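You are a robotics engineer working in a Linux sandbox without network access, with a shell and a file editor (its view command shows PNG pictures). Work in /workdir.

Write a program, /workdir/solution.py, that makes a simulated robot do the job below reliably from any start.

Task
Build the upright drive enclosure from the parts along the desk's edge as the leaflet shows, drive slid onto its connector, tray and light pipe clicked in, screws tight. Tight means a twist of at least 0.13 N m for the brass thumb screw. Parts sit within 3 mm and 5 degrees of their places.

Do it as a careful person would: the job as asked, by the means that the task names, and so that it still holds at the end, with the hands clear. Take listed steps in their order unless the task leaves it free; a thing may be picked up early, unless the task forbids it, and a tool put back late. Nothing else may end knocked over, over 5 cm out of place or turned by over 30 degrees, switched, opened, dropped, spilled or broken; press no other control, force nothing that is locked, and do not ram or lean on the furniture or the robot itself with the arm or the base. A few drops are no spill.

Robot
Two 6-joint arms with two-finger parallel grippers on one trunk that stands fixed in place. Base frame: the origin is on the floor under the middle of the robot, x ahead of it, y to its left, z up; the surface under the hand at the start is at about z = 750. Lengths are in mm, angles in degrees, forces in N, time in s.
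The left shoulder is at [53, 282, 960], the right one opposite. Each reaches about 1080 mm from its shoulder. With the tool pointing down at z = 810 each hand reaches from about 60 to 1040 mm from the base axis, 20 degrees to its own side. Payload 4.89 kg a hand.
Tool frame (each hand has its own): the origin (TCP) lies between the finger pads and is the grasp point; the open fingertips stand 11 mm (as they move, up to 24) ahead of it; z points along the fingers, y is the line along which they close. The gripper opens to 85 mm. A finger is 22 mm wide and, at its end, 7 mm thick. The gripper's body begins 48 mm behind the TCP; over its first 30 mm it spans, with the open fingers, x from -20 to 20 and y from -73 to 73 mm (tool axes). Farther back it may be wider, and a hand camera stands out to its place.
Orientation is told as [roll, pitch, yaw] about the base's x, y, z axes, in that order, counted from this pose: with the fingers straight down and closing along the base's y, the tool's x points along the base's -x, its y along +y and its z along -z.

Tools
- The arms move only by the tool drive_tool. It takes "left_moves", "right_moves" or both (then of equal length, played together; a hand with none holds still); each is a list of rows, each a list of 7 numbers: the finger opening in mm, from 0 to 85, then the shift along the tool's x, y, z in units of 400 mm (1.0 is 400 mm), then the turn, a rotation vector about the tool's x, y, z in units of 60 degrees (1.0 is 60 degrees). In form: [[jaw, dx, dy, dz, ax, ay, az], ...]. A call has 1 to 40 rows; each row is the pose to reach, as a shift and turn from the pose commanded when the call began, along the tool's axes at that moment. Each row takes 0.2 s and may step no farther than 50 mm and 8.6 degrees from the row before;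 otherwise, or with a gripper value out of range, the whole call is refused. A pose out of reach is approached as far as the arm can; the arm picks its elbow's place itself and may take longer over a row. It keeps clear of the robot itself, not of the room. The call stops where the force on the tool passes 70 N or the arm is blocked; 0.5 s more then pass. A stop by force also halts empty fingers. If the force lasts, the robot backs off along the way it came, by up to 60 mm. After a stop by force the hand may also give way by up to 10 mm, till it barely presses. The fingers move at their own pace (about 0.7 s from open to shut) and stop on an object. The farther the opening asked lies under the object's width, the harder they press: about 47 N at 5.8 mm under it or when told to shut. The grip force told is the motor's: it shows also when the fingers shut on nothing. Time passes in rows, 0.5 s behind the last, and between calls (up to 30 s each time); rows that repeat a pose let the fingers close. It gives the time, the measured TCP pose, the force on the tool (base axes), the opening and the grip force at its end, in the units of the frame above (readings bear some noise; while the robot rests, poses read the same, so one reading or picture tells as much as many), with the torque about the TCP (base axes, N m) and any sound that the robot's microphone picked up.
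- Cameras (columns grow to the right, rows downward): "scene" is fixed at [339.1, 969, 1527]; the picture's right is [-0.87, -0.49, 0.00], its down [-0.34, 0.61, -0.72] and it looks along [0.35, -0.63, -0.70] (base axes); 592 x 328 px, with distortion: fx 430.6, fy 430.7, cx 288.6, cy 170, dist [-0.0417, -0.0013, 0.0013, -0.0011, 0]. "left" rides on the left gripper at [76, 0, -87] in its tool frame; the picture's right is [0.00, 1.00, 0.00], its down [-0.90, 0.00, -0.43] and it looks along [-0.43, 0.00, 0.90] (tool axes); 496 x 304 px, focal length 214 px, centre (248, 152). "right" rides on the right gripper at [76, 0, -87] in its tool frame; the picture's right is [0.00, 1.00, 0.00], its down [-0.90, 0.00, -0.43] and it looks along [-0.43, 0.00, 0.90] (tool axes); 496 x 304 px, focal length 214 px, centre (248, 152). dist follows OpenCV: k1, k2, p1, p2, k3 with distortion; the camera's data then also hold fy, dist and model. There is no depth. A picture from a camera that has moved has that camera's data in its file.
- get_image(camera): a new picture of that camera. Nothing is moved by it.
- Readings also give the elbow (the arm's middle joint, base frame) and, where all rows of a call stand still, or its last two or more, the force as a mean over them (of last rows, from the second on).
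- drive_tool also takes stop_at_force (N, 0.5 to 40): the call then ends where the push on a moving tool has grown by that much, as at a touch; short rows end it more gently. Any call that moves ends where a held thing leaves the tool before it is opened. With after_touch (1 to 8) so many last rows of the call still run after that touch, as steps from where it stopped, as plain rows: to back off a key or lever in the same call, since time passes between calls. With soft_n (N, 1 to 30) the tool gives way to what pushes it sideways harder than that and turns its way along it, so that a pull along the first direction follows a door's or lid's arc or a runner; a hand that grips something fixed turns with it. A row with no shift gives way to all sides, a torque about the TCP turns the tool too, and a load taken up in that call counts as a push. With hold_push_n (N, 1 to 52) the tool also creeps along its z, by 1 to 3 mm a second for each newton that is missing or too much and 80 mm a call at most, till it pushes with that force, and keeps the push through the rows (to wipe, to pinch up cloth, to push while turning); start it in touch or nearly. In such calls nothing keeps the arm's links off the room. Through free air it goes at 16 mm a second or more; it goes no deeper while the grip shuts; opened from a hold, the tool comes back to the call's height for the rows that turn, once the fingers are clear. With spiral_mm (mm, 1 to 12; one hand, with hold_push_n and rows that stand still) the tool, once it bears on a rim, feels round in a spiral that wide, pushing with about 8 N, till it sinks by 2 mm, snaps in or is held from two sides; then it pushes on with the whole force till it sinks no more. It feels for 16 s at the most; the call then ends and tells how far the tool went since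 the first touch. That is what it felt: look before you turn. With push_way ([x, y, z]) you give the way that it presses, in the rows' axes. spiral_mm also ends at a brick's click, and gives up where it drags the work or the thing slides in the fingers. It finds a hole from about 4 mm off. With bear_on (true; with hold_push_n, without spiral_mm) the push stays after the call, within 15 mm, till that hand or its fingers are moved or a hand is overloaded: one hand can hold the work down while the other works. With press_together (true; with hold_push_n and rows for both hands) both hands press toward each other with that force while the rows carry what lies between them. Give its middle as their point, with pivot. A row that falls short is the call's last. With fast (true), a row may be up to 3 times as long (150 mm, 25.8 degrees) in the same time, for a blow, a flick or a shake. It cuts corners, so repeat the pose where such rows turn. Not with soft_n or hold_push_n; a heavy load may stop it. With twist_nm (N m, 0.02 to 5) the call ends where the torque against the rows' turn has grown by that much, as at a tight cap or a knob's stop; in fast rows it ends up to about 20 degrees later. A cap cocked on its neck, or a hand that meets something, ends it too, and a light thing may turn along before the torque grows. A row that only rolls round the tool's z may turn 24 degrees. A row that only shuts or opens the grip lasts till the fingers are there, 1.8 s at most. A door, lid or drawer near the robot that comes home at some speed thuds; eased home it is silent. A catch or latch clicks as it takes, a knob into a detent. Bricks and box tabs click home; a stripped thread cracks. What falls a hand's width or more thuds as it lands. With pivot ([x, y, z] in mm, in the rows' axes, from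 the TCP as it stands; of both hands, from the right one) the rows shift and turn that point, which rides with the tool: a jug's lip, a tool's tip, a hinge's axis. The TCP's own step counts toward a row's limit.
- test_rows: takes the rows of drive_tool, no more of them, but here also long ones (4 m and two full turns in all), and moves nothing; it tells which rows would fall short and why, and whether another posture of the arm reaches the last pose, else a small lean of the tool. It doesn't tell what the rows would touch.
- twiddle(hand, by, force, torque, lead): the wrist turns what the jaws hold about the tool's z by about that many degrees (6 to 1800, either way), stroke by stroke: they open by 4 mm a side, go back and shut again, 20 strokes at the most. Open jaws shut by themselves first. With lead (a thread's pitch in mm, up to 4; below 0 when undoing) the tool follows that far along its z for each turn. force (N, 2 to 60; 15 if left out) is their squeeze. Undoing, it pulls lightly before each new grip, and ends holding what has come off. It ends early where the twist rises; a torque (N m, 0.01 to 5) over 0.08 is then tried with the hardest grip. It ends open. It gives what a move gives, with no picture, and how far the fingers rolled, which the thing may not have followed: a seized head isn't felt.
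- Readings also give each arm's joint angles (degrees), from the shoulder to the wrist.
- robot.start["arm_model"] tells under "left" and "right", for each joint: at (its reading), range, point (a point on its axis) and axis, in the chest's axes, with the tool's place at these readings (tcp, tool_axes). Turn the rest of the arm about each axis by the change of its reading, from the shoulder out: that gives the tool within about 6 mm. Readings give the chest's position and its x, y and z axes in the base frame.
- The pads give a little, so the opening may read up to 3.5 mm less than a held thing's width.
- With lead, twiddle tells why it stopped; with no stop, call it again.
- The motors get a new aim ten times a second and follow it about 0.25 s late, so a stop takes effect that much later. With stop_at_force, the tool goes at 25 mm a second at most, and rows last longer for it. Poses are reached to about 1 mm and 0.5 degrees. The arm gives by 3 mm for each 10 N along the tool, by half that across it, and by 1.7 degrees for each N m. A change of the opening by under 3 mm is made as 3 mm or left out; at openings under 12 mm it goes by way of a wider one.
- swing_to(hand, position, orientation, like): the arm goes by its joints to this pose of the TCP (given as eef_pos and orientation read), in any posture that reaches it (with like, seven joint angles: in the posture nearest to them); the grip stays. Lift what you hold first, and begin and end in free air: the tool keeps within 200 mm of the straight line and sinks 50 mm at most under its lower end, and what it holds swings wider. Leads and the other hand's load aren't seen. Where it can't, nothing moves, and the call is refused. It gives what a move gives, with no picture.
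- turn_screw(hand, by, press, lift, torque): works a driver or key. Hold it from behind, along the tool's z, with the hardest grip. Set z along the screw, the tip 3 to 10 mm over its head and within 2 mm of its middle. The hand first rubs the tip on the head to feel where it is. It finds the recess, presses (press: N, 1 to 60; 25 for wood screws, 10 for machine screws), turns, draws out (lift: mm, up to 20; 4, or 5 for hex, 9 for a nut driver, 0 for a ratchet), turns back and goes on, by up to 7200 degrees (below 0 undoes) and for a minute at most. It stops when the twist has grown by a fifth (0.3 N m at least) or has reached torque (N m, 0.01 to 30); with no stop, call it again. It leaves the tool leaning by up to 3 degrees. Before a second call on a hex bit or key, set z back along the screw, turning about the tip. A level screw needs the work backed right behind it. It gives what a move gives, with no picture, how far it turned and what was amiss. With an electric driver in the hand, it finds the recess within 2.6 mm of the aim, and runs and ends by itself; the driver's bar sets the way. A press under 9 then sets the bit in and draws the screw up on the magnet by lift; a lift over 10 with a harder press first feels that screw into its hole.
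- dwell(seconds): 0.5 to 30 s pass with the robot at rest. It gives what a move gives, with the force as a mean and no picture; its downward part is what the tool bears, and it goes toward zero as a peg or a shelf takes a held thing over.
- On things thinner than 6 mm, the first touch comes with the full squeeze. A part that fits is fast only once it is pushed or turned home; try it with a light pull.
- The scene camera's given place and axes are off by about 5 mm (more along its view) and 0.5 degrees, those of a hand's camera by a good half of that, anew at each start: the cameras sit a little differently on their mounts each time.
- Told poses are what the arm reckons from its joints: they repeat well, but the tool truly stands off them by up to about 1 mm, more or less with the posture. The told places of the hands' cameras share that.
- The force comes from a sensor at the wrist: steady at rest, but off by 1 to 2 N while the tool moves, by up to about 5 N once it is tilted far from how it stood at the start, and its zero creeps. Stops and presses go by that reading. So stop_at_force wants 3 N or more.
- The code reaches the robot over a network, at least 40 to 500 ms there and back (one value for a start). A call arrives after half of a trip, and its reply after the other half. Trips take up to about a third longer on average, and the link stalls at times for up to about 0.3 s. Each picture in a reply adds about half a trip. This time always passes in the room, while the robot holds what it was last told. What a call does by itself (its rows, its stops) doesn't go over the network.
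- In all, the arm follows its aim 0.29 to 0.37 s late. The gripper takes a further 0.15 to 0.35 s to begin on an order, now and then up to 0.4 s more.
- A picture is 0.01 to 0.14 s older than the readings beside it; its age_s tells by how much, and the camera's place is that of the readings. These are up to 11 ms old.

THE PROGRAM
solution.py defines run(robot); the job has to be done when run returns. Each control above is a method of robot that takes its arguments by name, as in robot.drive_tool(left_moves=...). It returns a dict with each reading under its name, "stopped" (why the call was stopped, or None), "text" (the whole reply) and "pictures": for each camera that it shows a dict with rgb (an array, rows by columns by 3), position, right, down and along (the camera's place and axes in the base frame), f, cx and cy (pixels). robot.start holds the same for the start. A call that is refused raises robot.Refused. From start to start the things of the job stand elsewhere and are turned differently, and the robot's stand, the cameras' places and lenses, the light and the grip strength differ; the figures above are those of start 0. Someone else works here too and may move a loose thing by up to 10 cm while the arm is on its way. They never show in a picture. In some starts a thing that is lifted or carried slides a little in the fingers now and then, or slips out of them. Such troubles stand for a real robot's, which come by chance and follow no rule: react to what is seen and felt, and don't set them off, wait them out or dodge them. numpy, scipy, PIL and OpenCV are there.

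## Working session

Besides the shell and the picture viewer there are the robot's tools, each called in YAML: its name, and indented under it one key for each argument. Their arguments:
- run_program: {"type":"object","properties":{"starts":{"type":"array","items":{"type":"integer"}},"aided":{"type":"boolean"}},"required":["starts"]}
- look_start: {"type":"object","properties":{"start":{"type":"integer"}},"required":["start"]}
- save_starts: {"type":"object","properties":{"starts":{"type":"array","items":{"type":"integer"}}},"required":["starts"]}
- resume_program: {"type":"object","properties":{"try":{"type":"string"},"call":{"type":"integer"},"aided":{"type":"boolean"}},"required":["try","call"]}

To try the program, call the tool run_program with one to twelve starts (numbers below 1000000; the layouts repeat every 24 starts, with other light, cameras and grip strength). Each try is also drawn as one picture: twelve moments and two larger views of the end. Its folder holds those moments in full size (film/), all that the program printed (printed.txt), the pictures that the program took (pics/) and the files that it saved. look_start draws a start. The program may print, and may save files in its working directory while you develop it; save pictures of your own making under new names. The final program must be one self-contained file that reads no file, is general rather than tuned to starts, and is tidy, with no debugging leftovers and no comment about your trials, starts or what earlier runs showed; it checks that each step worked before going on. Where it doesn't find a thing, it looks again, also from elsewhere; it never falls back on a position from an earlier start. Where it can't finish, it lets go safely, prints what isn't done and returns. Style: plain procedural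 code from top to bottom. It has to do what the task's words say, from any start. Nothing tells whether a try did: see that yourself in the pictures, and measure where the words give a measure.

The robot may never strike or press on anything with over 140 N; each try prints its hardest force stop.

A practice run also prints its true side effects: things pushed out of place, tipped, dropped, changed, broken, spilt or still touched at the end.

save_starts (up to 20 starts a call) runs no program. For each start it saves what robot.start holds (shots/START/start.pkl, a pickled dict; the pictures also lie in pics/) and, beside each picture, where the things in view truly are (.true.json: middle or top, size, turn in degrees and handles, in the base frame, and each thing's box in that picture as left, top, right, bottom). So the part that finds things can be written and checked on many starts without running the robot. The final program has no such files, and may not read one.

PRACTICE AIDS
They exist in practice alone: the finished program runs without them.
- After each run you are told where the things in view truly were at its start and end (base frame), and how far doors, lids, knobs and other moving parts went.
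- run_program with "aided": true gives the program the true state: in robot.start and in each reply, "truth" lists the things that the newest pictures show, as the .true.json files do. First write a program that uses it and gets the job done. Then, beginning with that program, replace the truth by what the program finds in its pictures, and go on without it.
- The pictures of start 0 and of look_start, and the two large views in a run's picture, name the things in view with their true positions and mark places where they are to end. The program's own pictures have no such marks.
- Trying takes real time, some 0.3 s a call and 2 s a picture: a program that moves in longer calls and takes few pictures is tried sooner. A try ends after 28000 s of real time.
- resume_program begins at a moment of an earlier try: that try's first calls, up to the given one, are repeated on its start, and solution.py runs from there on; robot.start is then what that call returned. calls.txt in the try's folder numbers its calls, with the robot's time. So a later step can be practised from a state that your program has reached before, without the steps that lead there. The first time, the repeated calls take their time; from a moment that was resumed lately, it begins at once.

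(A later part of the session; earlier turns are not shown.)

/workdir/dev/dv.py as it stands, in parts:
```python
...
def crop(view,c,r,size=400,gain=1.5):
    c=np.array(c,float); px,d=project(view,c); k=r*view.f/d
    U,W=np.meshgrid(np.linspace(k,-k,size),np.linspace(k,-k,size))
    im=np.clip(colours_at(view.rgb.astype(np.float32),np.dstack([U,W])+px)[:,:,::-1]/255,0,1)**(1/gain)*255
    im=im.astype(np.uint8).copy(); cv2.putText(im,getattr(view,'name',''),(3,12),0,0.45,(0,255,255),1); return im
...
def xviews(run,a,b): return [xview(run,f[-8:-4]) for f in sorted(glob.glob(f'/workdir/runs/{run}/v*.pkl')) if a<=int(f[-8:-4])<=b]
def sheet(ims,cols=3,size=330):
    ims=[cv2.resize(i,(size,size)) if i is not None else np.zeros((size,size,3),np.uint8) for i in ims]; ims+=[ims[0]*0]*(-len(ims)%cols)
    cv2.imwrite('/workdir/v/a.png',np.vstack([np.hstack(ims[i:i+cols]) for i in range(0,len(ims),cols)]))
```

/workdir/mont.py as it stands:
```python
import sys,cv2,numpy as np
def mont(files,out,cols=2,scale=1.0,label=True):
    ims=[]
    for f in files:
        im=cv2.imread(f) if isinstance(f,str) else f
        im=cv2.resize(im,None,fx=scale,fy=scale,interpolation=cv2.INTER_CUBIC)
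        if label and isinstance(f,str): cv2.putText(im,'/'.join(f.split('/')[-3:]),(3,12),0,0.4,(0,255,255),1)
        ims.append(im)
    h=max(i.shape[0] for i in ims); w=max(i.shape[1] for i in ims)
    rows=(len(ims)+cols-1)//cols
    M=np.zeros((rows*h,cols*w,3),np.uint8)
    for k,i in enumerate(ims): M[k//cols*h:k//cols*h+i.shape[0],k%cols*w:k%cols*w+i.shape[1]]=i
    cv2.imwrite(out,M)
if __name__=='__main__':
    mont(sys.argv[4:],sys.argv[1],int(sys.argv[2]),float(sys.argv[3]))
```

```bash
cd /workdir; cat dev/src/80_*.py
```

```text
# ---------------------------------------------------------------- handling parts

# How far a part that has just been placed may be seen from its seat, along x, y and z.
LEEWAYS = {'pad': (28, 6, 7), 'drive': (12, 4, 2.5), 'screw': (4, 4, 8)}
# How far above its seat a part may seem to stop and yet have passed all that it could catch on.
SHORTFALLS = {'tray': 6, 'board': 11, 'drive': 7, 'sleeve': 11}


def grasp(hold, thing, views):
    """Comes up to the thing, looks once more and shuts the jaws on it. Gives the tool's pose aimed at, or None."""
    side, relative = hold.side, inv(thing.pose) @ hold.at
    travel(side, hold.at @ shift(z=-APPROACH), hold.width + SLACK)
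    if not confirm(thing, views, look(side)):
        return None
    at = thing.pose @ relative
    state.shunned.append(at)
    settle(side, at @ shift(z=-30), at[:3, 3], 0.6)
    feel(side, at, 4)
    if norm((tool(side) - at)[:3, 3]) > 3.5:
        raise Setback(f'the fingers met something on their way to the {thing.kind}')
    settle(side, at, at[:3, 3], 0.45)
    if thing.kind == 'stand':
        # Its pegs are so short that the fingertips have to be right down on the plate, and shut gently.
        set_jaws(side, hold.width + 6)
        feel(side, shift(z=-8) @ tool(side), 2)
        set_jaws(side, hold.width - 1.5)
    set_jaws(side, 0)
    if abs(opening(side) - hold.width) > hold.play or not gripping(side):
        raise miss(thing, 'is not squarely between the jaws')
    return state.shunned.pop()


def pick_up(thing, hold):
    """Looks at the thing and lifts it. Tells whether it still lay so that the hold could be had."""
    side, views = hold.side, inspect(hold.side, thing)
    hold = best(holds([hold], thing.pose, on_desk(thing)))
    at = hold and grasp(hold, thing, views)
    if at is None:
        return False
    x, _, z, _, pitch, _ = step_of(inv(tool(side)) @ at)
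    thing.hand = thing.side = side
    thing.origin, thing.grip, thing.in_hand = thing.pose, hold, shift(x, 0, z) @ turn(y=pitch) @ inv(hold.pose)
    if move(side, shift(z=LIFT) @ tool(side), 5, stop_at_force=16):
        if gripping(side):
            move(side, at, 3)
            let_go(side)
        raise Setback(f'the {thing.kind} did not come along')
    return True


def slipped(thing):
    return opening(thing.hand) < thing.grip.width - thing.grip.play - 1.5 or not gripping(thing.hand)


def look_past(thing):
    """Takes a picture with the thing in hand. A large one shows whether it has slid down or swung in the fingers."""
    if slipped(thing):
        raise Setback(f'the {thing.kind} has left the hand')
    side = thing.hand
    view, across = look(side), tool(side)[:3, 1]
    if thing.kind in ('tray', 'drive', 'sleeve'):
        pads = shift(*carry(tool(side), np.array([0, 0, fingertip(opening(side)) - 8])))
        pads = pads @ turn(z=np.degrees(np.arctan2(-across[0], across[1])))
        _, match = fit([body(thing)], [view], pads, (0.4, 0.2, 0.4, 0.2, 0.4, 0.2), on_desk())
        slide, better = hunt([body(thing)], [view], pads, (1.2, 0.2, 8, 0.2, 4, 0.2), on_desk())
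        if better > max(0.42, match + 0.12):
            thing.pose = slide @ thing.pose
            thing.in_hand = inv(tool(side)) @ thing.pose
    view.hand.append(body(thing))
    return view


def line_up(thing, pose, tolerance=0.2):
    """Brings the held thing to the pose, with most care for its lower end."""
    foot = SHAPES[thing.kind].corners.min(axis=0) * (0, 0, 1)
    settle(thing.hand, pose @ inv(thing.in_hand), carry(pose, foot), tolerance)


def let_go(side):
    if thing := held(side):
        thing.hand = None
    set_jaws(side, min(85, opening(side) + SLACK))
    back = (tool(side) @ shift(z=-way) for way in range(5, APPROACH + 1, 8))
    drive(side, list(itertools.takewhile(lambda pose: joints(side, pose) is not None, back)))


def touch_down(side):
    """Lowers the hand until its load, or else its fingers, meet something."""
    depth = lowest(hand_bodies(tool(side), opening(side))) - DESK + 4
    drive(side, straight(tool(side), shift(z=-depth) @ tool(side), 2), stop_at_force=6)


def put_down(thing, pose):
    """Stands the held thing on the desk. If it touches early, it may have slid in the fingers, and is tried once more."""
    side = thing.hand
    for _ in range(2):
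        travel(side, shift(z=25) @ pose @ inv(thing.in_hand))
        look_past(thing)
        line_up(thing, shift(z=18) @ pose, 0.5)
        touch_down(side)
        if thing.pose[2, 3] < pose[2, 3] + 6:
            break
    thing.doubted, thing.pose = abs(thing.pose[2, 3] - pose[2, 3]) > 6, pose
    let_go(side)


def sink(thing, level, beyond, within):
    """Lowers the held thing to the level, or as far beyond it, and feels round for the way in wherever it catches."""
    side = thing.hand
    for attempt in range(4):
        feel(side, shift(z=level - beyond - thing.pose[2, 3]) @ tool(side))
        if thing.pose[2, 3] > level + within and not attempt:
            look_past(thing)
        if thing.pose[2, 3] > level + within:
            press(side, 10, spiral_mm=3)
            press(side, 1)
        if thing.pose[2, 3] < level + within:
            return
    raise Setback(f'the {thing.kind} does not go in')


def sink_pins(thing, pose, aside, depth):
    """Feels for the surface beside the holes first, then sinks the thing's pins that deep under it."""
    side = thing.hand
    move(side, shift(*aside) @ pose @ inv(thing.in_hand))
    if not feel(side, shift(z=-14) @ tool(side), 1.5):
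        raise Setback(f'the {thing.kind} meets nothing')
    surface = thing.pose[2, 3]
    move(side, shift(z=6) @ tool(side))
    line_up(thing, shift(z=thing.pose[2, 3] - pose[2, 3]) @ pose)
    sink(thing, surface - depth, 4, 1.3)


def click_home(side):
    """Presses down ever harder until there is a click. Tells whether there was one."""
    for push in 15, 30, 45, 52:
        press(side, push)
        if state.clicked:
            break
    press(side, 1)
    return state.clicked


def connect(thing):
    """Slides the drive onto its connector while the other hand steadies the tray by its thick post.

    The connector sits low, so the push comes from the drive's rear and slopes down: that keeps the drive level.
    """
    tray = part('tray')
    pair = best(push_holds(thing.pose, tray.pose, on_desk(thing, tray)))
    if not pair or grasp(pair.helper, tray, []) is None or grasp(pair.pusher, thing, []) is None:
        raise Setback('the hands get no hold to push the drive')
    side, level, anchor = pair.pusher.side, tool(pair.pusher.side), tool(pair.helper.side)
    along, sloping = tray.pose[:3, 0], (tray.pose @ turn(y=(15, 9, 20)[state.setbacks.count(state.finished) % 3]))[:3, 0]
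    state.clicked = False
    for push in 8, 8, 12, 17, 22, 27, 33, 39, 45, 52, 52:
        before, aside = tool(side), force(side) @ tool(side)[:3, 1]
        easing = np.array([0, 0.1 * aside, 0, 0, turn_of(inv(before) @ level)[1], 0])
        press(side, push, sloping if push > 8 else along, [before @ nudge(easing * min(1, row / 4)) for row in range(1, 11)])
        gone = (tool(side) - before)[:3, 3] @ along
        if push == 8:
            thing.pose = thing.pose @ shift(gone)
        elif state.clicked or gone > 7:
            break
    for _ in range(2):
        press(side, 1, sloping)
    if state.clicked:
        thing.pose = seat_of(thing.step) @ shift(DRIVE_TRAVEL)
    relocate(tray, shift(*(tool(pair.helper.side) - anchor)[:2, 3]) @ tray.pose)
    let_go(side)
    let_go(pair.helper.side)
    if not state.clicked:
        raise Setback('the drive does not go onto its connector')


def tighten(side):
    """Starts the thread of the gripped screw without letting go, then turns it down stroke by stroke."""
    rolls = (tool(side) @ turn(z=angle) for angle in range(20, 181, 20))
    press(side, 5, poses=list(itertools.takewhile(lambda pose: joints(side, pose, 5) is not None, rolls)), twist_nm=0.5)
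    for _ in range(5):
        reason = note(state.robot.twiddle(hand=side, by=1800, torque=0.2, lead=0.8))['stopped']
        if reason:
            break
    let_go(side)
    if 'rose to the torque' not in (reason or ''):
        raise Setback('the screw does not run down and tighten')


def poke(grips, pose, obstacles):
    """Brings shut fingertips down to the pose, or as near as they get. Gives the hand."""
    hold = best(holds(grips, pose, obstacles))
    if not hold:
        raise Setback('the fingertips have no room')
    travel(hold.side, shift(z=25) @ hold.at, 0)
    settle(hold.side, shift(z=12) @ hold.at, pose[:3, 3], 0.3)
    feel(hold.side, shift(z=-12) @ tool(hold.side), 2)
    return hold.side


def sweep(thing, hold):
    """Pushes the thing to the hold's spot with shut fingertips, provided that it still lies where it did."""
    before, way = crown(thing), hold.spot @ inv(thing.pose)
    inspect(hold.side, thing)
    if norm(crown(thing) - before) < 4:
        side = poke([hold], before, on_desk(thing))
        start = tool(side)
        feel(side, way @ start, 4)
        thing.pose = shift(*(tool(side) - start)[:2, 3]) @ thing.pose
        move(side, shift(z=LIFT) @ tool(side))
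        inspect(side, thing)


def unseat(thing, reason):
    """Notes that a part which seemed to be placed is still loose."""
    thing.step, thing.doubted = None, True
    return Setback(f'the {thing.kind} {reason}')


def misfit(thing):
    """Looks at a part that has been placed. Gives the shift and turn of its top from where it should be."""
    base, shape = part(thing.step.base), SHAPES[thing.kind]
    views = inspect(thing.side, base, subject=thing)
    frame, tilt, fits = shift(*top_of(thing) - base.pose[:3, 3]) @ base.pose, 100 / shape.radius, []
    for x, z in [(x, 0) for x in fan(24, 6)] if thing.kind == 'pad' else [(0, z) for z in range(0, 31, 5)]:
        guess = frame @ shift(x, 0, z) @ inv(frame)
        motion, match = displacement([(shape, guess @ thing.pose)], views, guess @ frame, (1.5, 0.4, 1.5, tilt, tilt, 1),
                                     on_desk(thing))
        fits.append((match - 0.08 * bool(x or z), motion @ guess))
    match, motion = max(fits, key=lambda result: result[0])
    error = step_of(inv(frame) @ motion @ frame)
    if match < 0.3 or (abs(error[:3]) > LEEWAYS.get(thing.kind, (4, 4, 2.5))).any():
        thing.pose = motion @ thing.pose
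        raise unseat(thing, 'is not in its seat')
    return error


def level_pad(pad):
    """Feels whether the pad is down in its pocket. From the rim it is rubbed round under the fingertips till it drops."""
    angles = np.linspace(0, 4 * np.pi, 39)
    for reach in 5, 6, 8, 10:
        error = misfit(pad)
        seat = seat_of(pad.step)
        side = poke(NUDGES, seat @ shift(error[0], 0, 10), on_desk(pad))
        press(side, 4)
        proud = lowest(hand_bodies(tool(side), 0)) - top_of(pad)[2]
        level = max(proud, error[2] - 0.6) < 0.25 * (reach - 4) and norm(error[3:5]) < reach - 1
        if not level:
            path = np.minimum(1, angles / 7) * [reach * np.cos(angles) - error[0], 3.5 * np.sin(angles), 0 * angles]
            drive(side, [shift(*seat[:3, :3] @ point) @ tool(side) for point in [*path.T, (-error[0], 0, 0)]])
        move(side, shift(z=LIFT) @ tool(side))
        if level:
            return
    raise Setback('the pad does not drop into its pocket')


def press_pipe(pipe):
    """Clicks the light pipe home. It is white on white: what shows that it is there is that its dark hole is covered."""
    for view in inspect(pipe.side, part('sleeve'), subject=pipe):
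        spots = carry(seat_of(pipe.step), np.array([[(0, y, 0) for y in (0, -13, 13)]]))
        hole, *beside = colours_at(view.rgb, project(view, spots)[0])[0].mean(axis=1)
        if hole < 0.33 * max(beside) and in_sight(view, spots[0], on_desk(pipe, part('sleeve')))[0]:
            raise unseat(pipe, 'is not in its hole')
    side = poke(POKES, seat_of(pipe.step) @ shift(z=11), on_desk(pipe))
    clicked = click_home(side)
    move(side, shift(z=LIFT) @ tool(side))
    if not clicked:
        raise unseat(pipe, 'does not click in')


def finish(thing):
    """Checks that a part which has been placed sits right, and makes it fast."""
    if thing.kind == 'pad':
        return level_pad(thing)
    if thing.kind == 'pipe':
        return press_pipe(thing)
    error = misfit(thing)
    if thing.kind == 'drive':
        connect(thing)
    elif thing.kind == 'screw':
        hold = best(holds([thing.grip], shift(z=error[2]) @ thing.pose, on_desk(thing)))
        if not hold or grasp(hold, part('sleeve'), []) is None:
            raise Setback('the hand gets no hold on the screw')
        tighten(hold.side)


def fit_in(thing, step, spin, views):
    """Puts the held thing in its seat, spun about its axis as given. Tells whether it is fast already."""
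    side, kind = thing.hand, thing.kind

    def over(rise, along=0):
        return seat_of(step) @ shift(along, 0, rise) @ spin

    travel(side, over(step.entry + 6, -5 * (kind == 'board')) @ inv(thing.in_hand))
    if not confirm(part(step.base), views, look_past(thing)):
        raise Setback(f'the {step.base} has moved')
    state.clicked = False
    if kind in ('rail', 'screw'):
        sink_pins(thing, over(step.entry), -8 * np.sign(step.seat[0, 3]) * seat_of(step)[:3, 0], 4 if kind == 'rail' else 5.5)
    else:
        line_up(thing, over(step.entry))
        sink(thing, over(step.drop)[2, 3], 0 if step.drop else 5, SHORTFALLS.get(kind, 3))
    if kind == 'tray' and not click_home(side):
        raise Setback('the tray does not click in')
    if kind == 'pad':
        line_up(thing, over(max(step.drop, thing.pose[2, 3] - seat_of(step)[2, 3] + 0.5)))
    thing.hand, thing.pose, thing.step = None, over(0), step
    (tighten if kind == 'screw' else let_go)(side)
    return kind in ('tray', 'screw')


# ---------------------------------------------------------------- the job

ATTEMPTS = 7


def advance(step):
    """Makes one move toward getting the step done, and tells whether it is done."""
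    state.spare = 3
    if placed(step):
        finish(placed(step))
        return True
    state.spare = 6
    thing, hold = next_move(step)
    state.spare = 3
    if hold.spot is not None:
        if not hold.width:
            sweep(thing, hold)
        elif pick_up(thing, hold):
            put_down(thing, hold.at @ inv(hold.pose))
        return False
    if step.base:
        views = inspect(hold.side, part(step.base), step.seat[:3, 3])
        hold = best(seat_holds([hold], step, on_desk(thing)))
        return hold and pick_up(thing, hold) and fit_in(
            thing, step, inv(seat_of(step)) @ shift(z=-step.drop) @ hold.at @ inv(hold.pose), views)
    if norm(step_of(inv(state.site) @ thing.pose)) > 4 and pick_up(thing, hold):
        put_down(thing, state.site)
    inspect(hold.side, thing)
    thing.step = step if norm(step_of(inv(state.site) @ thing.pose)) < 4 else None
    return thing.step


def build():
    """Does the steps that are left. Until the tray is on, the site is still open to choice."""
    if state.finished < 2:
        part('stand').step, state.finished = None, 0
        choose_site()
    for step in STEPS[state.finished:]:
        if not any(advance(step) for _ in range(12)):
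            raise Setback(f'the {step.kind} gets no nearer to its seat')
        state.finished, state.clicked = state.finished + 1, False


def adopt(thing):
    """A part that came down right over a free seat counts as placed there, until a close look shows otherwise."""
    for step in STEPS[2:]:
        if step.kind == thing.kind == ORDER[state.finished] and not placed(step) and not thing.step:
            x, y, _ = abs(carry(inv(seat_of(step)), middle_of(thing)))
            if x < (26 if thing.kind == 'pad' else 12) and y < 14:
                thing.step, thing.pose, thing.doubted = step, seat_of(step), False


def clear_doubts():
    """Looks closely at each part that fell, or that was found anew."""
    for thing in loose():
        if thing.doubted:
            with contextlib.suppress(Setback):
                inspect(thing.side, thing)
            thing.doubted = False
            if thing.kind == 'pad' and not thing.missed:
                adopt(thing)


def free_hands():
    """Puts down what is still held, and brings both arms to rest."""
    state.spare = 3
    for side in SIDES:
        if thing := held(side):
            with contextlib.suppress(Setback):
                set_jaws(side, 0)
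            if slipped(thing):
                thing.hand, thing.doubted, thing.pose = None, True, shift(z=DESK - lowest([body(thing)])) @ thing.pose
                adopt(thing)
        if not held(side) and state.jaws[side] < 85:
            let_go(side)
    for side in SIDES:
        if thing := held(side):
            hold = relay(thing, [thing.grip], GRIPS[thing.kind], on_desk(), [])
            put_down(thing, hold.at @ inv(hold.pose) if hold else thing.origin)
    for side in sorted(SIDES, key=lambda side: -tool(side)[2, 3]):
        rest(side)


def give_up():
    """Lowers what is still held until it stands on something, and takes the hands away."""
    for side in SIDES:
        if held(side):
            with contextlib.suppress(Setback):
                touch_down(side)
            let_go(side)
        drive(side, raised(side, tool(side), DESK + 310))


def run(robot):
    vars(state).update(robot=robot, reading=robot.start, jaws=dict.fromkeys(SIDES, 85), mounts=dict.fromkeys(SIDES, CAMERA),
                       things=[], homes={}, shunned=[], mirages={kind: [] for kind in SHAPES}, setbacks=[], front=None,
                       clicked=False, finished=0)
    while state.finished < len(STEPS) and state.setbacks.count(state.finished) < ATTEMPTS:
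        try:
            if state.setbacks:
                free_hands()
            take_stock(overview(len(state.setbacks)))
            clear_doubts()
            build()
        except (Setback, robot.Refused) as trouble:
            print(f'Setback: {trouble}.')
            state.setbacks.append(state.finished)
    try:
        free_hands()
    except (Setback, robot.Refused):
        give_up()
    undone = ORDER[state.finished:]
    print(f'Not fitted: {", ".join(undone)}.' if undone else 'The enclosure is built.')
```

```bash
cd /workdir; cat dev/stress.py; cat dev/lg; cat dev/trace.py; ls runs | grep 044
```

```text
# ---- dev stress test: imitates slips by opening the jaws on the way
RATE = dict(stand=.15, tray=.3, pad=.2, board=.5, drive=.3, wedge=.5, rail=.35, sleeve=.25, screw=.35, pipe=.5)
_getattr = Spy.__getattr__
SLIP = SimpleNamespace(thing=None, left=None, rng=None)
def _stress(s, k):
    f = _getattr(s, k)
    def g(**kw):
        if vars(s).get('t', 0) > 4300: builtins.print('time cap'); raise SystemExit
        if k != 'drive_tool': return f(**kw)
        SLIP.rng = SLIP.rng or np.random.default_rng(int(abs(s.start['left_eef_pos'][0] * s.start['right_eef_pos'][1])))
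        h = 'left' if 'left_moves' in kw else 'right'; t = held(h); rows = kw[h + '_moves']
        if not t: SLIP.thing = None; return f(**kw)
        if t is not SLIP.thing:
            SLIP.thing = t; n = vars(t).setdefault('slips', 0) + state.setbacks.count(state.finished)
            SLIP.left = int(4 + SLIP.rng.gamma(2, 10)) if SLIP.rng.random() < RATE.get(t.kind, 0) * (n == 0) else 10 ** 6
        if SLIP.left >= len(rows) or 'hold_push_n' in kw: SLIP.left -= len(rows); return f(**kw)
        cut = max(1, SLIP.left); SLIP.left = 10 ** 6; w = min(85, opening(h) + 9); log('FORCED DROP', t.kind)
        rows = (rows + rows[-1:] * 4)[:min(40, cut + 4)]
        f(**{**kw, h + '_moves': rows[:cut] + [[w, *r[1:]] for r in rows[cut:]]})
        r = dict(f(**{h + '_moves': [[0.0] * 7] * 3}))
        if r[h + '_gripper_width'] < 1: r['stopped'] = 'the held thing left the tool'
        else: r['stopped'] = 'forced drop failed'
        return r
    return g
Spy.__getattr__ = _stress
#!/bin/bash
# lg RUN_startS from to [regex] : log lines
awk -v a=$2 -v b=$3 '$1>=a && $1<=b' /workdir/runs/$1/log.txt | grep -E "${4:-.}" | sed 's/, / /g; s/  */ /g; s/stopped in row/stop/; s/ (\(left\|right\) hand)//' | cut -c1-${W:-190}


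# ---- dev harness
import pickle, os, sys, glob, time, traceback, builtins
np.set_printoptions(precision=1, suppress=True, linewidth=200); cv2.setNumThreads(1)
LOG = open('log.txt', 'w')
def log(*a): builtins.print(state.robot.n, *a, file=LOG, flush=True)
def print(*a):
    where = '<'.join(f.name for f in traceback.extract_tb(sys.exc_info()[2])[::-1] if f.name not in ('w', 'run', 'build', '_advance')) if sys.exc_info()[2] else ''
    builtins.print(state.robot.n, *a, where); log('!!', *a, where)
def ps(P): return '(%.1f %.1f %.1f yaw %.1f up %s)' % (*P[:3, 3], np.degrees(np.arctan2(P[1, 0], P[0, 0])), np.degrees(np.arcsin(P[2, :2].clip(-1, 1))))
TN = {'stand': 'enclosure stand', 'tray': 'upright tray', 'pad': 'damper pad', 'board': 'bridge board', 'drive': 'archive drive', 'wedge': 'locking wedge', 'rail': 'drive rail', 'sleeve': 'upright sleeve', 'screw': 'brass thumb screw', 'pipe': 'light pipe'}
def tru(thing):
    T = [t for t in state.robot.truth or [] if t['name'] == TN.get(thing.kind) and 'size' in t]
    if not T: return ''
    t = min(T, key=lambda t: norm(t['centre'] - middle_of(thing))); return 'TRUE-mid %s yaw %d tilt %s' % (t['centre'] - middle_of(thing), t['yaw'], t['tilt'])
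class Spy:
    def __init__(s, robot, n=0): s.r = robot; s.n = n; s.start = robot.start; s.Refused = robot.Refused; s.truth = None
    def __getattr__(s, k):
        def f(**kw):
            r = getattr(s.r, k)(**kw); s.n += 1; s.t = r.get('t', 0)
            if k == 'get_image': s.truth = r.get('truth'); return r
            h = kw.get('hand') or ('left' if 'left_moves' in kw else 'right')
            chain = [f.name for f in traceback.extract_stack()[-8:-1] if f.name not in ('w', 'drive', 'move', 'advance', 'build', 'run', '<module>')][-3:]
            extra = [l.split(';')[0].replace('the force on the tool changed by as much as was asked', 'force') for l in r['text'].split('\n') if not l.startswith(('left_', 'right_', 'chest', 't:')) and 'joints allow' not in l]
            log('  .', '>'.join(chain), h[0], len(kw.get(h + '_moves', [])), *(f'{a[:4]}={b}' for a, b in kw.items() if a in ('hold_push_n', 'spiral_mm')), r[h + '_eef_pos'], r[h + '_orientation'], 'F', r[h + '_force'], 'w', r[h + '_gripper_width'], *extra)
            return r
        return f
def wrap(name, after):
    f = globals()[name]
    def w(*a, **k):
        before = a[0].pose if a and hasattr(a[0], 'pose') else None
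        r = f(*a, **k); after(r, before, *a); return r
    globals()[name] = w
def _saved(v, _, side):
    v.name = f'{state.robot.n:04d}'
    pickle.dump(dict({k: x for k, x in vars(v).items() if k != 'hand'}, w=opening(side), side=side, truth=state.robot.truth, things=[dict(vars(t), step=bool(t.step)) for t in state.things]), open(f'v{v.name}.pkl', 'wb'))
wrap('look', _saved)
FITS = []
def _fit(r, _, bodies, views, frame, *a): FITS.append('%s %.2f' % (step_of(inv(frame) @ r[0] @ frame), r[1]))
wrap('fit', _fit)
_track = track
def track(thing, views):
    FITS.clear(); b = thing.pose
    try: _track(thing, views)
    finally: log(' track', thing.kind, max(f[-4:] for f in FITS), 'moved', step_of(inv(b) @ thing.pose), ps(thing.pose), tru(thing))
wrap('confirm', lambda r, b, t, *a: log(' confirm', t.kind, r, *FITS[-2 - r:]))
wrap('look_past', lambda r, b, t: log(' inhand', t.kind, *FITS[-2:], 'moved', step_of(inv(b) @ t.pose), 'APPLIED' * (b is not t.pose), tru(t)))
_misfit = misfit
def misfit(t):
    r = None
    try: r = _misfit(t); return r
    finally: log(' misfit', t.kind, r, [f[-3:] for f in FITS[-14:]][6 * (t.kind == 'pad'):][:2], max(FITS[-14:], key=lambda f: f[-4:]), tru(t))
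REH = []
_rehearse = rehearse
def rehearse():
    REH.append(1); r = _rehearse(); REH.clear(); log('REHEARSE', ps(state.site), r); return r
wrap('next_move', lambda r, b, step: REH or log('MOVE', step.kind, ':', r[0].kind, ps(r[0].pose), r[1].side, 'z', r[1].pose[:3, 2], 'at', r[1].pose[:3, 3], '' if r[1].spot is None else '-> ' + ps(r[1].spot)))
wrap('choose_site', lambda r, b: log('SITE', ps(state.site)))
wrap('take_stock', lambda r, b, v: log('STOCK', state.front, *(f'{t.kind} {t.pose[:3, 3].round()}' for t in state.things if not t.step)))
_advance = advance
def advance(step):
    if step.kind == STOP_AT: raise SystemExit
    d = {k: v for k, v in vars(state).items() if k not in ('robot', 'things')}
    d['things'] = [dict(vars(t), step=t.step and [s is t.step for s in STEPS].index(True)) for t in state.things]; d['n'] = state.robot.n
    pickle.dump(d, open(f'mark_{state.robot.n}_{step.kind}.pkl', 'wb')); return _advance(step)
def begin(robot, name, n):
    d = pickle.load(open(glob.glob(f'/workdir/runs/{name}/mark_{n}_*.pkl')[0], 'rb')); state.shunned = []; state.setbacks = []; state.mirages = {k: [] for k in SHAPES}; vars(state).update(d); state.robot = Spy(robot, d['n']); state.robot.t = robot.start['t']
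    state.things = [SimpleNamespace(**dict(dict(doubted=False, side=t['grip'].side if 'grip' in t else 'left'), **dict(t, step=None if t['step'] is None else STEPS[t['step']]))) for t in d['things']]
    if 'left_eef_pos' in robot.start: state.reading = robot.start
_run = run; ATTEMPTS = 4
STOP_AT = os.path.exists('/workdir/dev/stop') and open('/workdir/dev/stop').read().strip()
def run(robot):
    t0 = time.process_time()
    try:
        if robot.start['t'] < 1: _run(Spy(robot))
        else:
            begin(robot, *min((l.split() for l in open('/workdir/dev/resume')), key=lambda a: abs(robot.start['t'] - pickle.load(open(glob.glob('/workdir/runs/%s/mark_%s_*.pkl' % tuple(a))[0], 'rb'))['reading']['t'])))
            for attempt in range(5):
                try:
                    if attempt: free_hands(); take_stock(overview(attempt)); clear_doubts()
                    build(); free_hands(); print('built'); break
                except (Setback, robot.Refused) as trouble: print(f'Setback: {trouble}.'); state.setbacks.append(state.finished)
    except SystemExit: pass
    log('END cpu', round(time.process_time() - t0))
044_start49
044_start51
044_start53
044_start54
044_start56
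044_start57
044_start63
044_start64
044_start65
044_start66
044_start68
044_start70
```

```bash
cd /workdir; cat dev/dv.py dev/ev.py dev/t_plan.py
```

```text
import os; os.environ['OPENBLAS_NUM_THREADS']='1'
import sys,pickle,glob,time; sys.path[:0]=['/workdir/dev','/workdir']
with open(f'/tmp/lib{os.getpid()}.py','w') as _f: _f.write(''.join(open(f).read() for f in sorted(glob.glob('/workdir/dev/src/*.py'))))
import shutil; shutil.move(_f.name,f'/workdir/dev/l{os.getpid()}'); os.replace(f'/workdir/dev/l{os.getpid()}','/workdir/dev/lib.py')
import lib
from lib import *
from mont import mont
np.set_printoptions(precision=2,suppress=True,linewidth=220)
cv2.setNumThreads(1)
def rundir(s): return f'/workdir/runs/{"011" if s<12 else "012"}_start{s}'
TRUTH=pickle.load(open('/workdir/dev/truth.pkl','rb'))
def load_view(f,mount=None,reading=True):
    d=pickle.load(open(f,'rb')); (h,c),=d['pictures'].items(); r=d.get('last',{h+'_gripper_width':85}); reading=reading and 'last' in d
    T=shift(*c['position']); T[:3,:3]=Rotation.from_matrix(np.array([c['right'],c['down'],c['along']]).T).as_matrix()
    tool=T@inv(lib.CAMERA); w=r[h+'_gripper_width']
    if reading: tool[:3,3]=r[h+'_eef_pos']
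    return SimpleNamespace(**vars(make_view(c['rgb'],tool,mount[h] if mount else lib.CAMERA,w,c['f'],np.array([c['cx'],c['cy']])-0.5)),told=T,w=w,side=h,name=f.split('/')[-1][:-4],last=r,truth=d.get('truth'))
def overlay(view,bodies,K=4,screens=(),pad=12,gain=1.3,size=None,centre=None):
    P=project(view,visible_edges(bodies,view,screens)[0])[0]
    if not len(P): return None
    lo=np.maximum(P.min(0)-pad,0).astype(int); hi=np.minimum(P.max(0)+pad,(496,304)).astype(int)
    if centre is not None:
        c=project(view,np.array(centre,float))[0]; lo=np.maximum(c-pad,0).astype(int); hi=np.minimum(c+pad,(496,304)).astype(int)
        if (hi-lo).min()<5: return None
    if size: K=min(size[0]/(hi-lo)[0],size[1]/(hi-lo)[1])
    im=cv2.resize(np.clip(view.rgb[lo[1]:hi[1],lo[0]:hi[0],::-1]*float(gain),0,255).astype(np.uint8),None,fx=K,fy=K,interpolation=cv2.INTER_CUBIC)
    for p in P: cv2.circle(im,tuple(np.round(((p-lo+0.5)*K-0.5)*8).astype(int)),8,(255,0,255),-1,cv2.LINE_AA,3)
    im=im[::-1,::-1].copy(); cv2.putText(im,getattr(view,'name',''),(3,12),0,0.45,(0,255,255),1)
    return im
def ortho(view,P,u,v,K=8):
    U,V=np.meshgrid(np.arange(u[0],u[1],1/K),np.arange(v[1],v[0],-1/K))
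    px,_=project(view,carry(P,np.dstack([U,V,0*U])))
    return colours_at(view.rgb.astype(np.float32),px)
def gridded(im,u,v,K=8,gain=1.5,grid=10):
    im=np.clip(im[:,:,::-1]*float(gain),0,255).astype(np.uint8).copy()
    for a in range(int(np.ceil(u[0]/grid))*grid,int(u[1]),grid):
        cv2.putText(im,str(a),(int((a-u[0])*K)-8,10),0,0.35,(0,255,255),1)
        for b in range(int(np.ceil(v[0]/grid))*grid,int(v[1]),grid):
            cv2.drawMarker(im,(int((a-u[0])*K),int((v[1]-b)*K)),(0,255,255),0,4)
            cv2.putText(im,str(b),(0,int((v[1]-b)*K)+4),0,0.35,(0,255,255),1)
    return im
def mounts(s):
    f=f'/workdir/v/mount{s}.pkl'
    if not os.path.exists(f):
        pickle.dump({h:calibrate([load_view(g) for g in sorted(glob.glob(rundir(s)+f'/{h}?.pkl'))]) for h in SIDES},open(f,'wb'))
    return pickle.load(open(f,'rb'))
def survey_views(s):
    m=mounts(s); return [load_view(g,m) for h in SIDES for g in sorted(glob.glob(rundir(s)+f'/{h}?.pkl'))]
def run_views(run,pat='*'):
    d=glob.glob(f'/workdir/runs/{run}*')[0]; m=mounts(int(d.split('start')[1]))
    return [load_view(g,m) for p in pat.split() for g in sorted(glob.glob(f'{d}/{p}.pkl'))]
NAMES={'enclosure stand':'stand','upright tray':'tray','damper pad':'pad','bridge board':'board','archive drive':'drive','locking wedge':'wedge','drive rail':'rail','upright sleeve':'sleeve','brass thumb screw':'screw','light pipe':'pipe','rail holder':'rail holder','enclosure parts holder':'parts holder','archive drive holder':'drive holder'}
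def guesses(t):
    k=NAMES[t['name']]; sh=SHAPES[k]; C=shift(*t['centre'][:2],np.mean([t['centre'][2],np.mean(t['foot_top_z'])])); y=t['yaw']; B=shift(*-sh.middle)
    if k in('board','drive'): return [C@turn(z=y-90)@B]
    if t['tilt']<30: return [C@turn(z=y)@B]
    if k in('tray','rail'): return [C@turn(z=y)@turn(x=sg*t['tilt'])@B for sg in(1,-1)]
    return [C@turn(z=a)@turn(y=t['tilt'])@B for a in range(0,360,20)]
def fit_truth(t,V,screens=()):
    k=NAMES[t['name']]; sh=SHAPES[k]; R=[]
    for g in guesses(t):
        mo,m=fit([(sh,g)],V,shift(*carry(g,sh.middle)),(1,1,1,2,2,6 if k=='pipe' else 1),screens); R.append((m,0,mo@g,g))
    return max(R,key=lambda r:r[0])
def poses(s): return pickle.load(open('/workdir/dev/poses.pkl','rb'))[s]
def pose_of(s,k,i=0): return [P for n,P in poses(s) if n==k][i]
def refit(k,P,V,sp=(1,1,1,.3,.3,1),screens=()):
    mo,m=fit([(SHAPES[k],P)],V,shift(*carry(P,SHAPES[k].middle)),sp,screens); return mo@P,m
def profile(V,P,a,b,u,v,ru,rv,K=20):
    """cross-section: mean edge strength of the line a-b (part frame) shifted by u,v over views"""
    U,W=np.meshgrid(np.arange(*ru,1/K),np.arange(rv[1],rv[0],-1/K)); acc=0
    for view in V:
        im=0
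        for t in np.linspace(0,1,25):
            pts=np.array(a)+(np.subtract(b,a))*t+U[...,None]*u+W[...,None]*v
            im=im+colours_at(16*np.sqrt(view.rgb.astype(np.float32)+10),project(view,carry(P,pts))[0])/25
        im=cv2.GaussianBlur(im,(0,0),2)
        g=np.sqrt((np.gradient(im,axis=0)**2+np.gradient(im,axis=1)**2).sum(2))*K
        acc=acc+g/(g+25)
    return np.repeat((acc/acc.max()*255)[...,None],3,2)
def crop(view,c,r,size=400,gain=1.5):
    c=np.array(c,float); px,d=project(view,c); k=r*view.f/d
    U,W=np.meshgrid(np.linspace(k,-k,size),np.linspace(k,-k,size))
    im=np.clip(colours_at(view.rgb.astype(np.float32),np.dstack([U,W])+px)[:,:,::-1]/255,0,1)**(1/gain)*255
    im=im.astype(np.uint8).copy(); cv2.putText(im,getattr(view,'name',''),(3,12),0,0.45,(0,255,255),1); return im
def xview(run,n):
    f=sorted(glob.glob(f'/workdir/runs/{run}/v{n}*.pkl'))[0]; v=SimpleNamespace(**pickle.load(open(f,'rb'))); v.hand=hand_bodies(v.tool,v.w)[:1]
    v.things=[SimpleNamespace(**t) for t in v.things]; return v
def thing(v,k,i=0): return [t for t in v.things if t.kind==k][i]
def xviews(run,a,b): return [xview(run,f[-8:-4]) for f in sorted(glob.glob(f'/workdir/runs/{run}/v*.pkl')) if a<=int(f[-8:-4])<=b]
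def sheet(ims,cols=3,size=330):
    ims=[cv2.resize(i,(size,size)) if i is not None else np.zeros((size,size,3),np.uint8) for i in ims]; ims+=[ims[0]*0]*(-len(ims)%cols)
    cv2.imwrite('/workdir/v/a.png',np.vstack([np.hstack(ims[i:i+cols]) for i in range(0,len(ims),cols)]))
"""recorded events for offline regression"""
from dv import *
import re
TN={v:k for k,v in NAMES.items()}
def events(what,kind=r'\w+',runs=('035','036')):
    for r in runs:
        for f in sorted(glob.glob(f'/workdir/runs/{r}*/log.txt')):
            run=f.split('/')[-2]; ns=sorted(int(g[-8:-4]) for g in glob.glob(f'/workdir/runs/{run}/v*.pkl'))
            for l in open(f):
                if m:=re.match(rf'(\d+)\s+{what} ({kind}) (?!holder)',l): yield run,[n for n in ns if n<=int(m[1])][-3:],m[2],l
def load(run,ns):
    V=[xview(run,'%04d'%n) for n in ns]; v=V[-1]
    state.things=v.things; state.mirages={k:[] for k in SHAPES}; state.lens=dict(f=v.f,centre=v.centre); used=[]
    for t in state.things:
        t.doubted=getattr(t,'doubted',False)
        if t.step: t.step=None; t.was=True
    for st in STEPS:
        c=[t for t in state.things if t.kind==st.kind and getattr(t,'was',0) and not t.step]
        if c: min(c,key=lambda t:0 if not st.base else norm((t.pose-part(st.base).pose@st.seat)[:3,3])).step=st
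    return V
def truth_of(v,kind,P):
    m=carry(P,SHAPES[kind].middle); T=[t for t in v.truth or [] if t['name']==TN[kind] and 'size' in t]
    if not T: return None
    t=min(T,key=lambda t:norm(t['centre']-m)); return SimpleNamespace(err=t['centre']-m,yaw=t['yaw'],tilt=t['tilt'])
def ps(P): return '(%.1f %.1f %.1f) x %s z %s'%(*P[:3,3],P[:3,0].round(1),P[:3,2].round(1))
from lay import *
FR=pickle.load(open('dev/front.pkl','rb'))
def setup(s):
    state.things=things_of(s)
    for t in state.things:
        t.step=None; t.home=t.pose; t.missed=t.doubted=False; t.side='left'
        if t.kind in('pipe','screw') and abs(t.pose[2,2])<.5:
            c=carry(t.pose,SHAPES[t.kind].middle); t.pose=resting(t.kind,turn(y=90),*c[:2],np.degrees(np.arctan2(t.pose[1,2],t.pose[0,2])))
        if t.kind=='rail' and t.pose[2,2]>.9: t.pose=resting('rail',UPRIGHT,*t.pose[:2,3],np.degrees(np.arctan2(t.pose[1,0],t.pose[0,0])),750 if t.pose[2,3]<758.5 else 756)
        if 'holder' in t.kind: t.pose=resting(t.kind,UPRIGHT,*t.pose[:2,3],np.degrees(np.arctan2(t.pose[1,0],t.pose[0,0])))
    state.front=FR[s]; state.homes={t.kind:t.pose[:2,3] for t in state.things}; state.spare=8; state.shunned=[]; state.setbacks=[]; state.finished=0; state.mirages={k:[] for k in SHAPES}
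def failed(s):
    setup(s); T,state.site=pickle.load(open(f'/tmp/fail{s}.pkl','rb')); state.spare=6
    state.things=[SimpleNamespace(**dict(t,step=None if t['step'] is None else STEPS[t['step']])) for t in T]
def why(t,grips=None):
    for g in grips or GRIPS[t.kind]:
        for yaw in range(0,360,g.symmetry):
            at=t.pose@turn(z=yaw)@g.pose; P=at,at@shift(z=-APPROACH),shift(z=LIFT)@at
            if lowest(hand_bodies(at,g.width))<748 or any(joints(g.side,p,6) is None for p in P): continue
            print('  ',g.side,g.fits,at[:3,2],at[:3,0],'desk %.0f'%arm_gap(g.side,at,g.width+SLACK,[]),[(u.kind,int(r)) for u in state.things if u is not t and (r:=min(arm_gap(g.side,p,g.width+SLACK,[body(u)]) for p in P))<min(2,arm_gap(g.side,at,g.width+SLACK,[]))])
def ps(P): return '(%.0f,%.0f,%.0f%s)'%(P[0,3],P[1,3],np.degrees(np.arctan2(P[1,0],P[0,0])),'' if P[2,2]>.9 else ' lying')

if __name__=='__main__':
  OUT=[]; _nm=lib.next_move; _re=lib.rehearse
  def fnm(step):
    try: t,h=_nm(step)
    except Setback as e: OUT.append('!!'+str(e)[-14:]); raise
    if h.spot is not None: OUT.append(t.kind)
    return t,h
  def fre():
    t0=time.time(); OUT.clear(); c=_re(); print(' ',s,ps(state.site),'%.0f'%c,*OUT,'%.0fs'%(time.time()-t0),flush=True); return c
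  lib.next_move=fnm; lib.rehearse=fre
  for s in map(int,sys.argv[1:]): setup(s); choose_site()
def mark(run,n):
    d=pickle.load(open(glob.glob(f'runs/{run}/mark_{n}_*.pkl')[0],'rb')); vars(state).update(d)
    state.things=[SimpleNamespace(**dict(t,step=None if t['step'] is None else STEPS[t['step']])) for t in d['things']]
```

```bash
cd /workdir; dev/lg 044_start51 100 420 'MOVE|!!|FORCED|track|misfit|STOCK' | cut -c1-200
```

```text
100 MOVE tray : tray (832.0 -372.0 750.0 yaw 60.0 up [-0. -0.]) right z [-0.1 0. -1. ] at [10.5 0. 35.6] 
105 track stand 0.56 moved [-0.2 -0.2 -0.5 -0. 0.2 0.1] (837.0 83.6 749.4 yaw -99.4 up [-0.2 0.4]) TRUE-mid [0. 0.4 0.1] yaw -100 tilt 0
109 track tray 0.66 moved [ 0.6 -0.2 -0.1 0.1 -0. -0. ] (832.5 -371.6 749.9 yaw 60.0 up [0. 0.1]) TRUE-mid [ 0.4 -0.4 0.1] yaw 60 tilt 0
137 MOVE pad : pad (940.3 2.9 749.9 yaw 67.7 up [ 0. -0.]) left z [ 0.3 0. -1. ] at [ 0.7 0. 32.2] 
145 track tray 0.53 moved [-0.4 1.8 0.2 -0. -0.2 -1.7] (838.7 83.7 760.6 yaw -101.1 up [-0. 0.4]) TRUE-mid [-0.3 0.3 -0.6] yaw -101 tilt 0
150 track pad 0.74 moved [ -0.3 -0.1 0.4 -0. 0. -179.8] (940.3 2.5 750.2 yaw -112.1 up [ 0. -0.]) TRUE-mid [-0.3 -0.5 -0.2] yaw 158 tilt 0
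156 FORCED DROP pad
158 !! Setback: something has slipped from the left hand. drive<travel<fit_in<advance<advance<<genexpr>
196 STOCK 672 sleeve [885. 332. 751.] leaflet [830. 717. 750.] board [ 755. -237. 754.] rail [731. 143. 755.] wedge [ 755. -190. 754.] parts holder [ 757. -144. 750.] drive [781. 318. 754.] 
204 track tray 0.50 moved [ 0. 0. 0.1 -0.1 0.1 -0.1] (838.7 83.9 760.4 yaw -101.2 up [-0.1 0.1]) TRUE-mid [-0.5 0.2 -0.4] yaw -101 tilt 0
204 misfit pad [ 0.8 -0.4 -3.3 -0.5 4.8 0.2] ['.07' '.34'] [ 0.8 -0.4 -3.3 -0.5 4.8 0.2] 0.36 TRUE-mid [ 89.4 65.6 -14.5] yaw 56 tilt 0
223 track tray 0.53 moved [-0.2 -0.2 -0.1 -0.1 -0. 0.6] (838.6 84.1 760.3 yaw -100.5 up [-0.1 0.1]) TRUE-mid [-0.5 -0.1 -0.3] yaw -101 tilt 0
223 misfit pad None ['.05' '.27'] [ 0.8 -0.3 -3.1 0.1 4.9 -0. ] 0.29 TRUE-mid [ 90.6 65.5 -11.3] yaw 56 tilt 0
223 !! Setback: the pad is not in its seat. misfit<misfit<level_pad<finish<advance<advance<<genexpr>
257 STOCK 672 sleeve [885. 332. 751.] leaflet [830. 717. 750.] board [ 755. -237. 754.] rail [731. 143. 755.] wedge [ 755. -190. 754.] parts holder [ 757. -144. 750.] drive [781. 318. 754.] 
265 track pad 0.60 moved [ 2. 5.4 -2.1 15.5 -0.6 -178.9] (854.5 142.2 759.0 yaw 79.9 up [-5. 0.2]) TRUE-mid [85.4 67.4 -9. ] yaw 56 tilt 0
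271 track tray 0.52 moved [ 0.3 0.2 -0.1 0. -0. -0. ] (838.6 83.9 760.1 yaw -100.5 up [-0. 0.]) TRUE-mid [-0.5 0.1 -0.1] yaw -101 tilt 0
271 misfit pad [ 0.8 -0.4 -3.2 -1. 5.4 0.1] ['.08' '.33'] [ 0.8 -0.4 -3.2 -1. 5.4 0.1] 0.34 TRUE-mid [ 90.2 65.4 -14.1] yaw 56 tilt 0
291 track tray 0.53 moved [ 1.2 -0.4 0. -0. 0. 0.4] (837.9 82.8 760.1 yaw -100.1 up [-0. 0.]) TRUE-mid [ 0.1 0.2 -0.1] yaw -100 tilt 0
291 misfit pad [ 0.7 -0.2 -3.3 -1.2 4.4 0. ] ['.06' '.31'] [ 0.7 -0.2 -3.3 -1.2 4.4 0. ] 0.33 TRUE-mid [ 91.3 66.5 -14.2] yaw 56 tilt 0
298 MOVE pad : wedge (755.4 -189.5 753.7 yaw 88.3 up [ 0. -0.]) right z [ 0. 0. -1.] at [ -0. 0. 115.1] -> (796.0 -376.0 750.0 yaw 120.0 up [0. 0.])
305 track wedge 0.71 moved [-0.1 0.2 0.2 -0. -0. 0. ] (755.2 -189.6 753.9 yaw 88.3 up [ 0. -0.]) TRUE-mid [-0.2 -0.4 0.1] yaw -92 tilt 0
326 FORCED DROP wedge
330 MOVE pad : pad (888.1 -44.2 749.9 yaw 60.4 up [ 0. -0.]) right z [ 0.7 0. -0.7] at [-9.3 0. 26.3] -> (852.0 -104.0 750.0 yaw 0.0 up [0. 0.])
336 track pad 0.78 moved [-0.3 0.2 0. 0. -0. 0.1] (887.8 -44.4 749.9 yaw 60.5 up [ 0. -0.]) TRUE-mid [ 0.2 -0.6 0.1] yaw 150 tilt 0
350 MOVE pad : pad (852.0 -104.0 750.0 yaw 90.0 up [0. 0.]) right z [ 0. 0. -1.] at [-0. 0. 30.1] 
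356 track tray 0.54 moved [ 0. -0.2 0. -0.1 -0. -0. ] (837.8 82.8 760.1 yaw -100.1 up [-0. -0.]) TRUE-mid [ 0.2 0.2 -0.1] yaw -100 tilt 0
360 track pad 0.78 moved [ 0.4 -0.5 -0.3 0. -0. -179.5] (852.5 -103.6 749.7 yaw -89.5 up [-0. 0.]) TRUE-mid [-0.5 -0.4 0.3] yaw -179 tilt 0
391 track tray 0.58 moved [ 0.1 -0.2 0.2 0. -0.1 -0. ] (837.6 82.8 760.2 yaw -100.1 up [ 0. -0.]) TRUE-mid [ 0.3 0.2 -0.2] yaw -100 tilt 0
391 misfit pad [ 0.5 0.3 -0.1 -0. 0. -0. ] ['.33' '.78'] [-5.3 0.4 -0.5 -0.6 0.5 -0.1] 0.78 TRUE-mid [ 0.3 -0.7 -0.2] yaw 170 tilt 0
400 MOVE pad : sleeve (885.2 331.7 750.7 yaw -90.3 up [-0.3 0.3]) left z [ 0. 0. -1.] at [ -0. 0. 120.6] -> (876.0 396.0 750.0 yaw 120.0 up [0. 0.])
405 track sleeve 0.75 moved [ 0.2 -0.3 -0.5 -0.2 -0.2 0. ] (884.9 331.5 750.2 yaw -90.2 up [-0.1 0.1]) TRUE-mid [-0.8 -0.4 -0.2] yaw -90 tilt 0
```

```bash
cd /workdir; cat > /tmp/a.py <<'E'
from ev import *
ims=[]
for a,b in (197,204),(258,265),(385,391):
    for v in xviews('044_start51',a,b)[-2:]:
        ims.append(crop(v,(848,140,770) if a<300 else (830,40,770),45))
sheet(ims,3,300)
E
dev/py /tmp/a.py; dev/lg 044_start51 204 216 | cut -c1-150;  dev/lg 044_start51 291 298 | cut -c1-150
```

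```text
204 track tray 0.50 moved [ 0. 0. 0.1 -0.1 0.1 -0.1] (838.7 83.9 760.4 yaw -101.2 up [-0.1 0.1]) TRUE-mid [-0.5 0.2 -0.4] yaw -101 tilt 0
204 misfit pad [ 0.8 -0.4 -3.3 -0.5 4.8 0.2] ['.07' '.34'] [ 0.8 -0.4 -3.3 -0.5 4.8 0.2] 0.36 TRUE-mid [ 89.4 65.6 -14.5] yaw 56 tilt 0
205 . poke>travel>g l 21 [850.1 140.9 825.0] [0.1 8.1 -101.0] F [0.1 0.0 0.1] w 0.0
206 . poke>settle>g l 3 [850.2 141.1 812.7] [0.1 8.1 -101.0] F [-0.5 -0.2 0.3] w 0.0
207 . poke>settle>g l 1 [850.5 141.2 812.0] [0.1 8.1 -101.0] F [-0.3 -0.2 0.3] w 0.0
208 . poke>settle>g l 1 [848.8 140.9 811.0] [0.1 8.1 -101.0] F [0.1 -0.2 0.4] w 0.0
209 . poke>settle>g l 1 [849.9 140.2 812.1] [0.1 8.1 -101.0] F [-0.3 -0.2 0.3] w 0.0
210 . poke>settle>g l 1 [850.5 141.3 812.0] [0.1 8.1 -101.0] F [-0.8 -0.3 0.4] w 0.0
211 . poke>settle>g l 1 [849.1 140.9 811.8] [0.1 8.1 -101.0] F [-0.2 -0.3 0.1] w 0.0
212 . poke>settle>g l 1 [850.3 140.7 812.8] [0.1 8.1 -101.0] F [0.0 -0.1 0.0] w 0.0
213 . poke>settle>g l 1 [849.4 141.4 811.7] [0.1 8.1 -101.0] F [0.1 -0.3 0.3] w 0.0
214 . poke>feel>g l 6 [849.4 141.2 799.7] [0.1 8.1 -101.0] F [0.0 -1.0 0.3] w 0.0
215 . level_pad>press>g l 8 hold=4 [849.3 141.4 789.6] [0.1 8.1 -101.0] F [-0.1 0.4 3.3] w 0.0
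216 . finish>level_pad>g l 40 [849.3 141.0 789.6] [0.0 7.9 -101.1] F [-3.4 -2.0 4.1] w 0.0
291 track tray 0.53 moved [ 1.2 -0.4 0. -0. 0. 0.4] (837.9 82.8 760.1 yaw -100.1 up [-0. 0.]) TRUE-mid [ 0.1 0.2 -0.1] yaw -100 tilt 0
291 misfit pad [ 0.7 -0.2 -3.3 -1.2 4.4 0. ] ['.06' '.31'] [ 0.7 -0.2 -3.3 -1.2 4.4 0. ] 0.33 TRUE-mid [ 91.3 66.5 -14.2] yaw 56 tilt 0
292 . poke>travel>g l 21 [847.9 139.7 824.4] [-0.2 8.0 -100.1] F [-0.3 -0.5 -0.1] w 0.0
293 . poke>settle>g l 3 [848.3 140.5 811.1] [-0.2 8.0 -100.1] F [-0.4 -0.3 0.1] w 0.0
294 . poke>settle>g l 1 [848.3 140.4 812.1] [-0.2 8.0 -100.1] F [-0.3 -0.5 0.0] w 0.0
295 . poke>settle>g l 1 [848.3 140.4 812.1] [-0.2 8.0 -100.1] F [-0.7 -0.2 0.0] w 0.0
296 . poke>feel>g l 6 [847.6 139.6 799.0] [-0.2 8.0 -100.1] F [-0.6 -0.4 0.4] w 0.0
297 . level_pad>press>g l 8 hold=4 [847.9 139.5 789.2] [-0.2 7.9 -100.1] F [-1.8 0.1 3.8] w 0.0
298 . finish>level_pad>g l 4 [847.9 139.4 822.4] [-0.2 8.0 -100.1] F [-0.4 -0.5 -0.2] w 0.0
298 MOVE pad : wedge (755.4 -189.5 753.7 yaw 88.3 up [ 0. -0.]) right z [ 0. 0. -1.] at [ -0. 0. 115.1] -> (796.0 -376.0 750.0 yaw 120.0 up [0. 0.])
```

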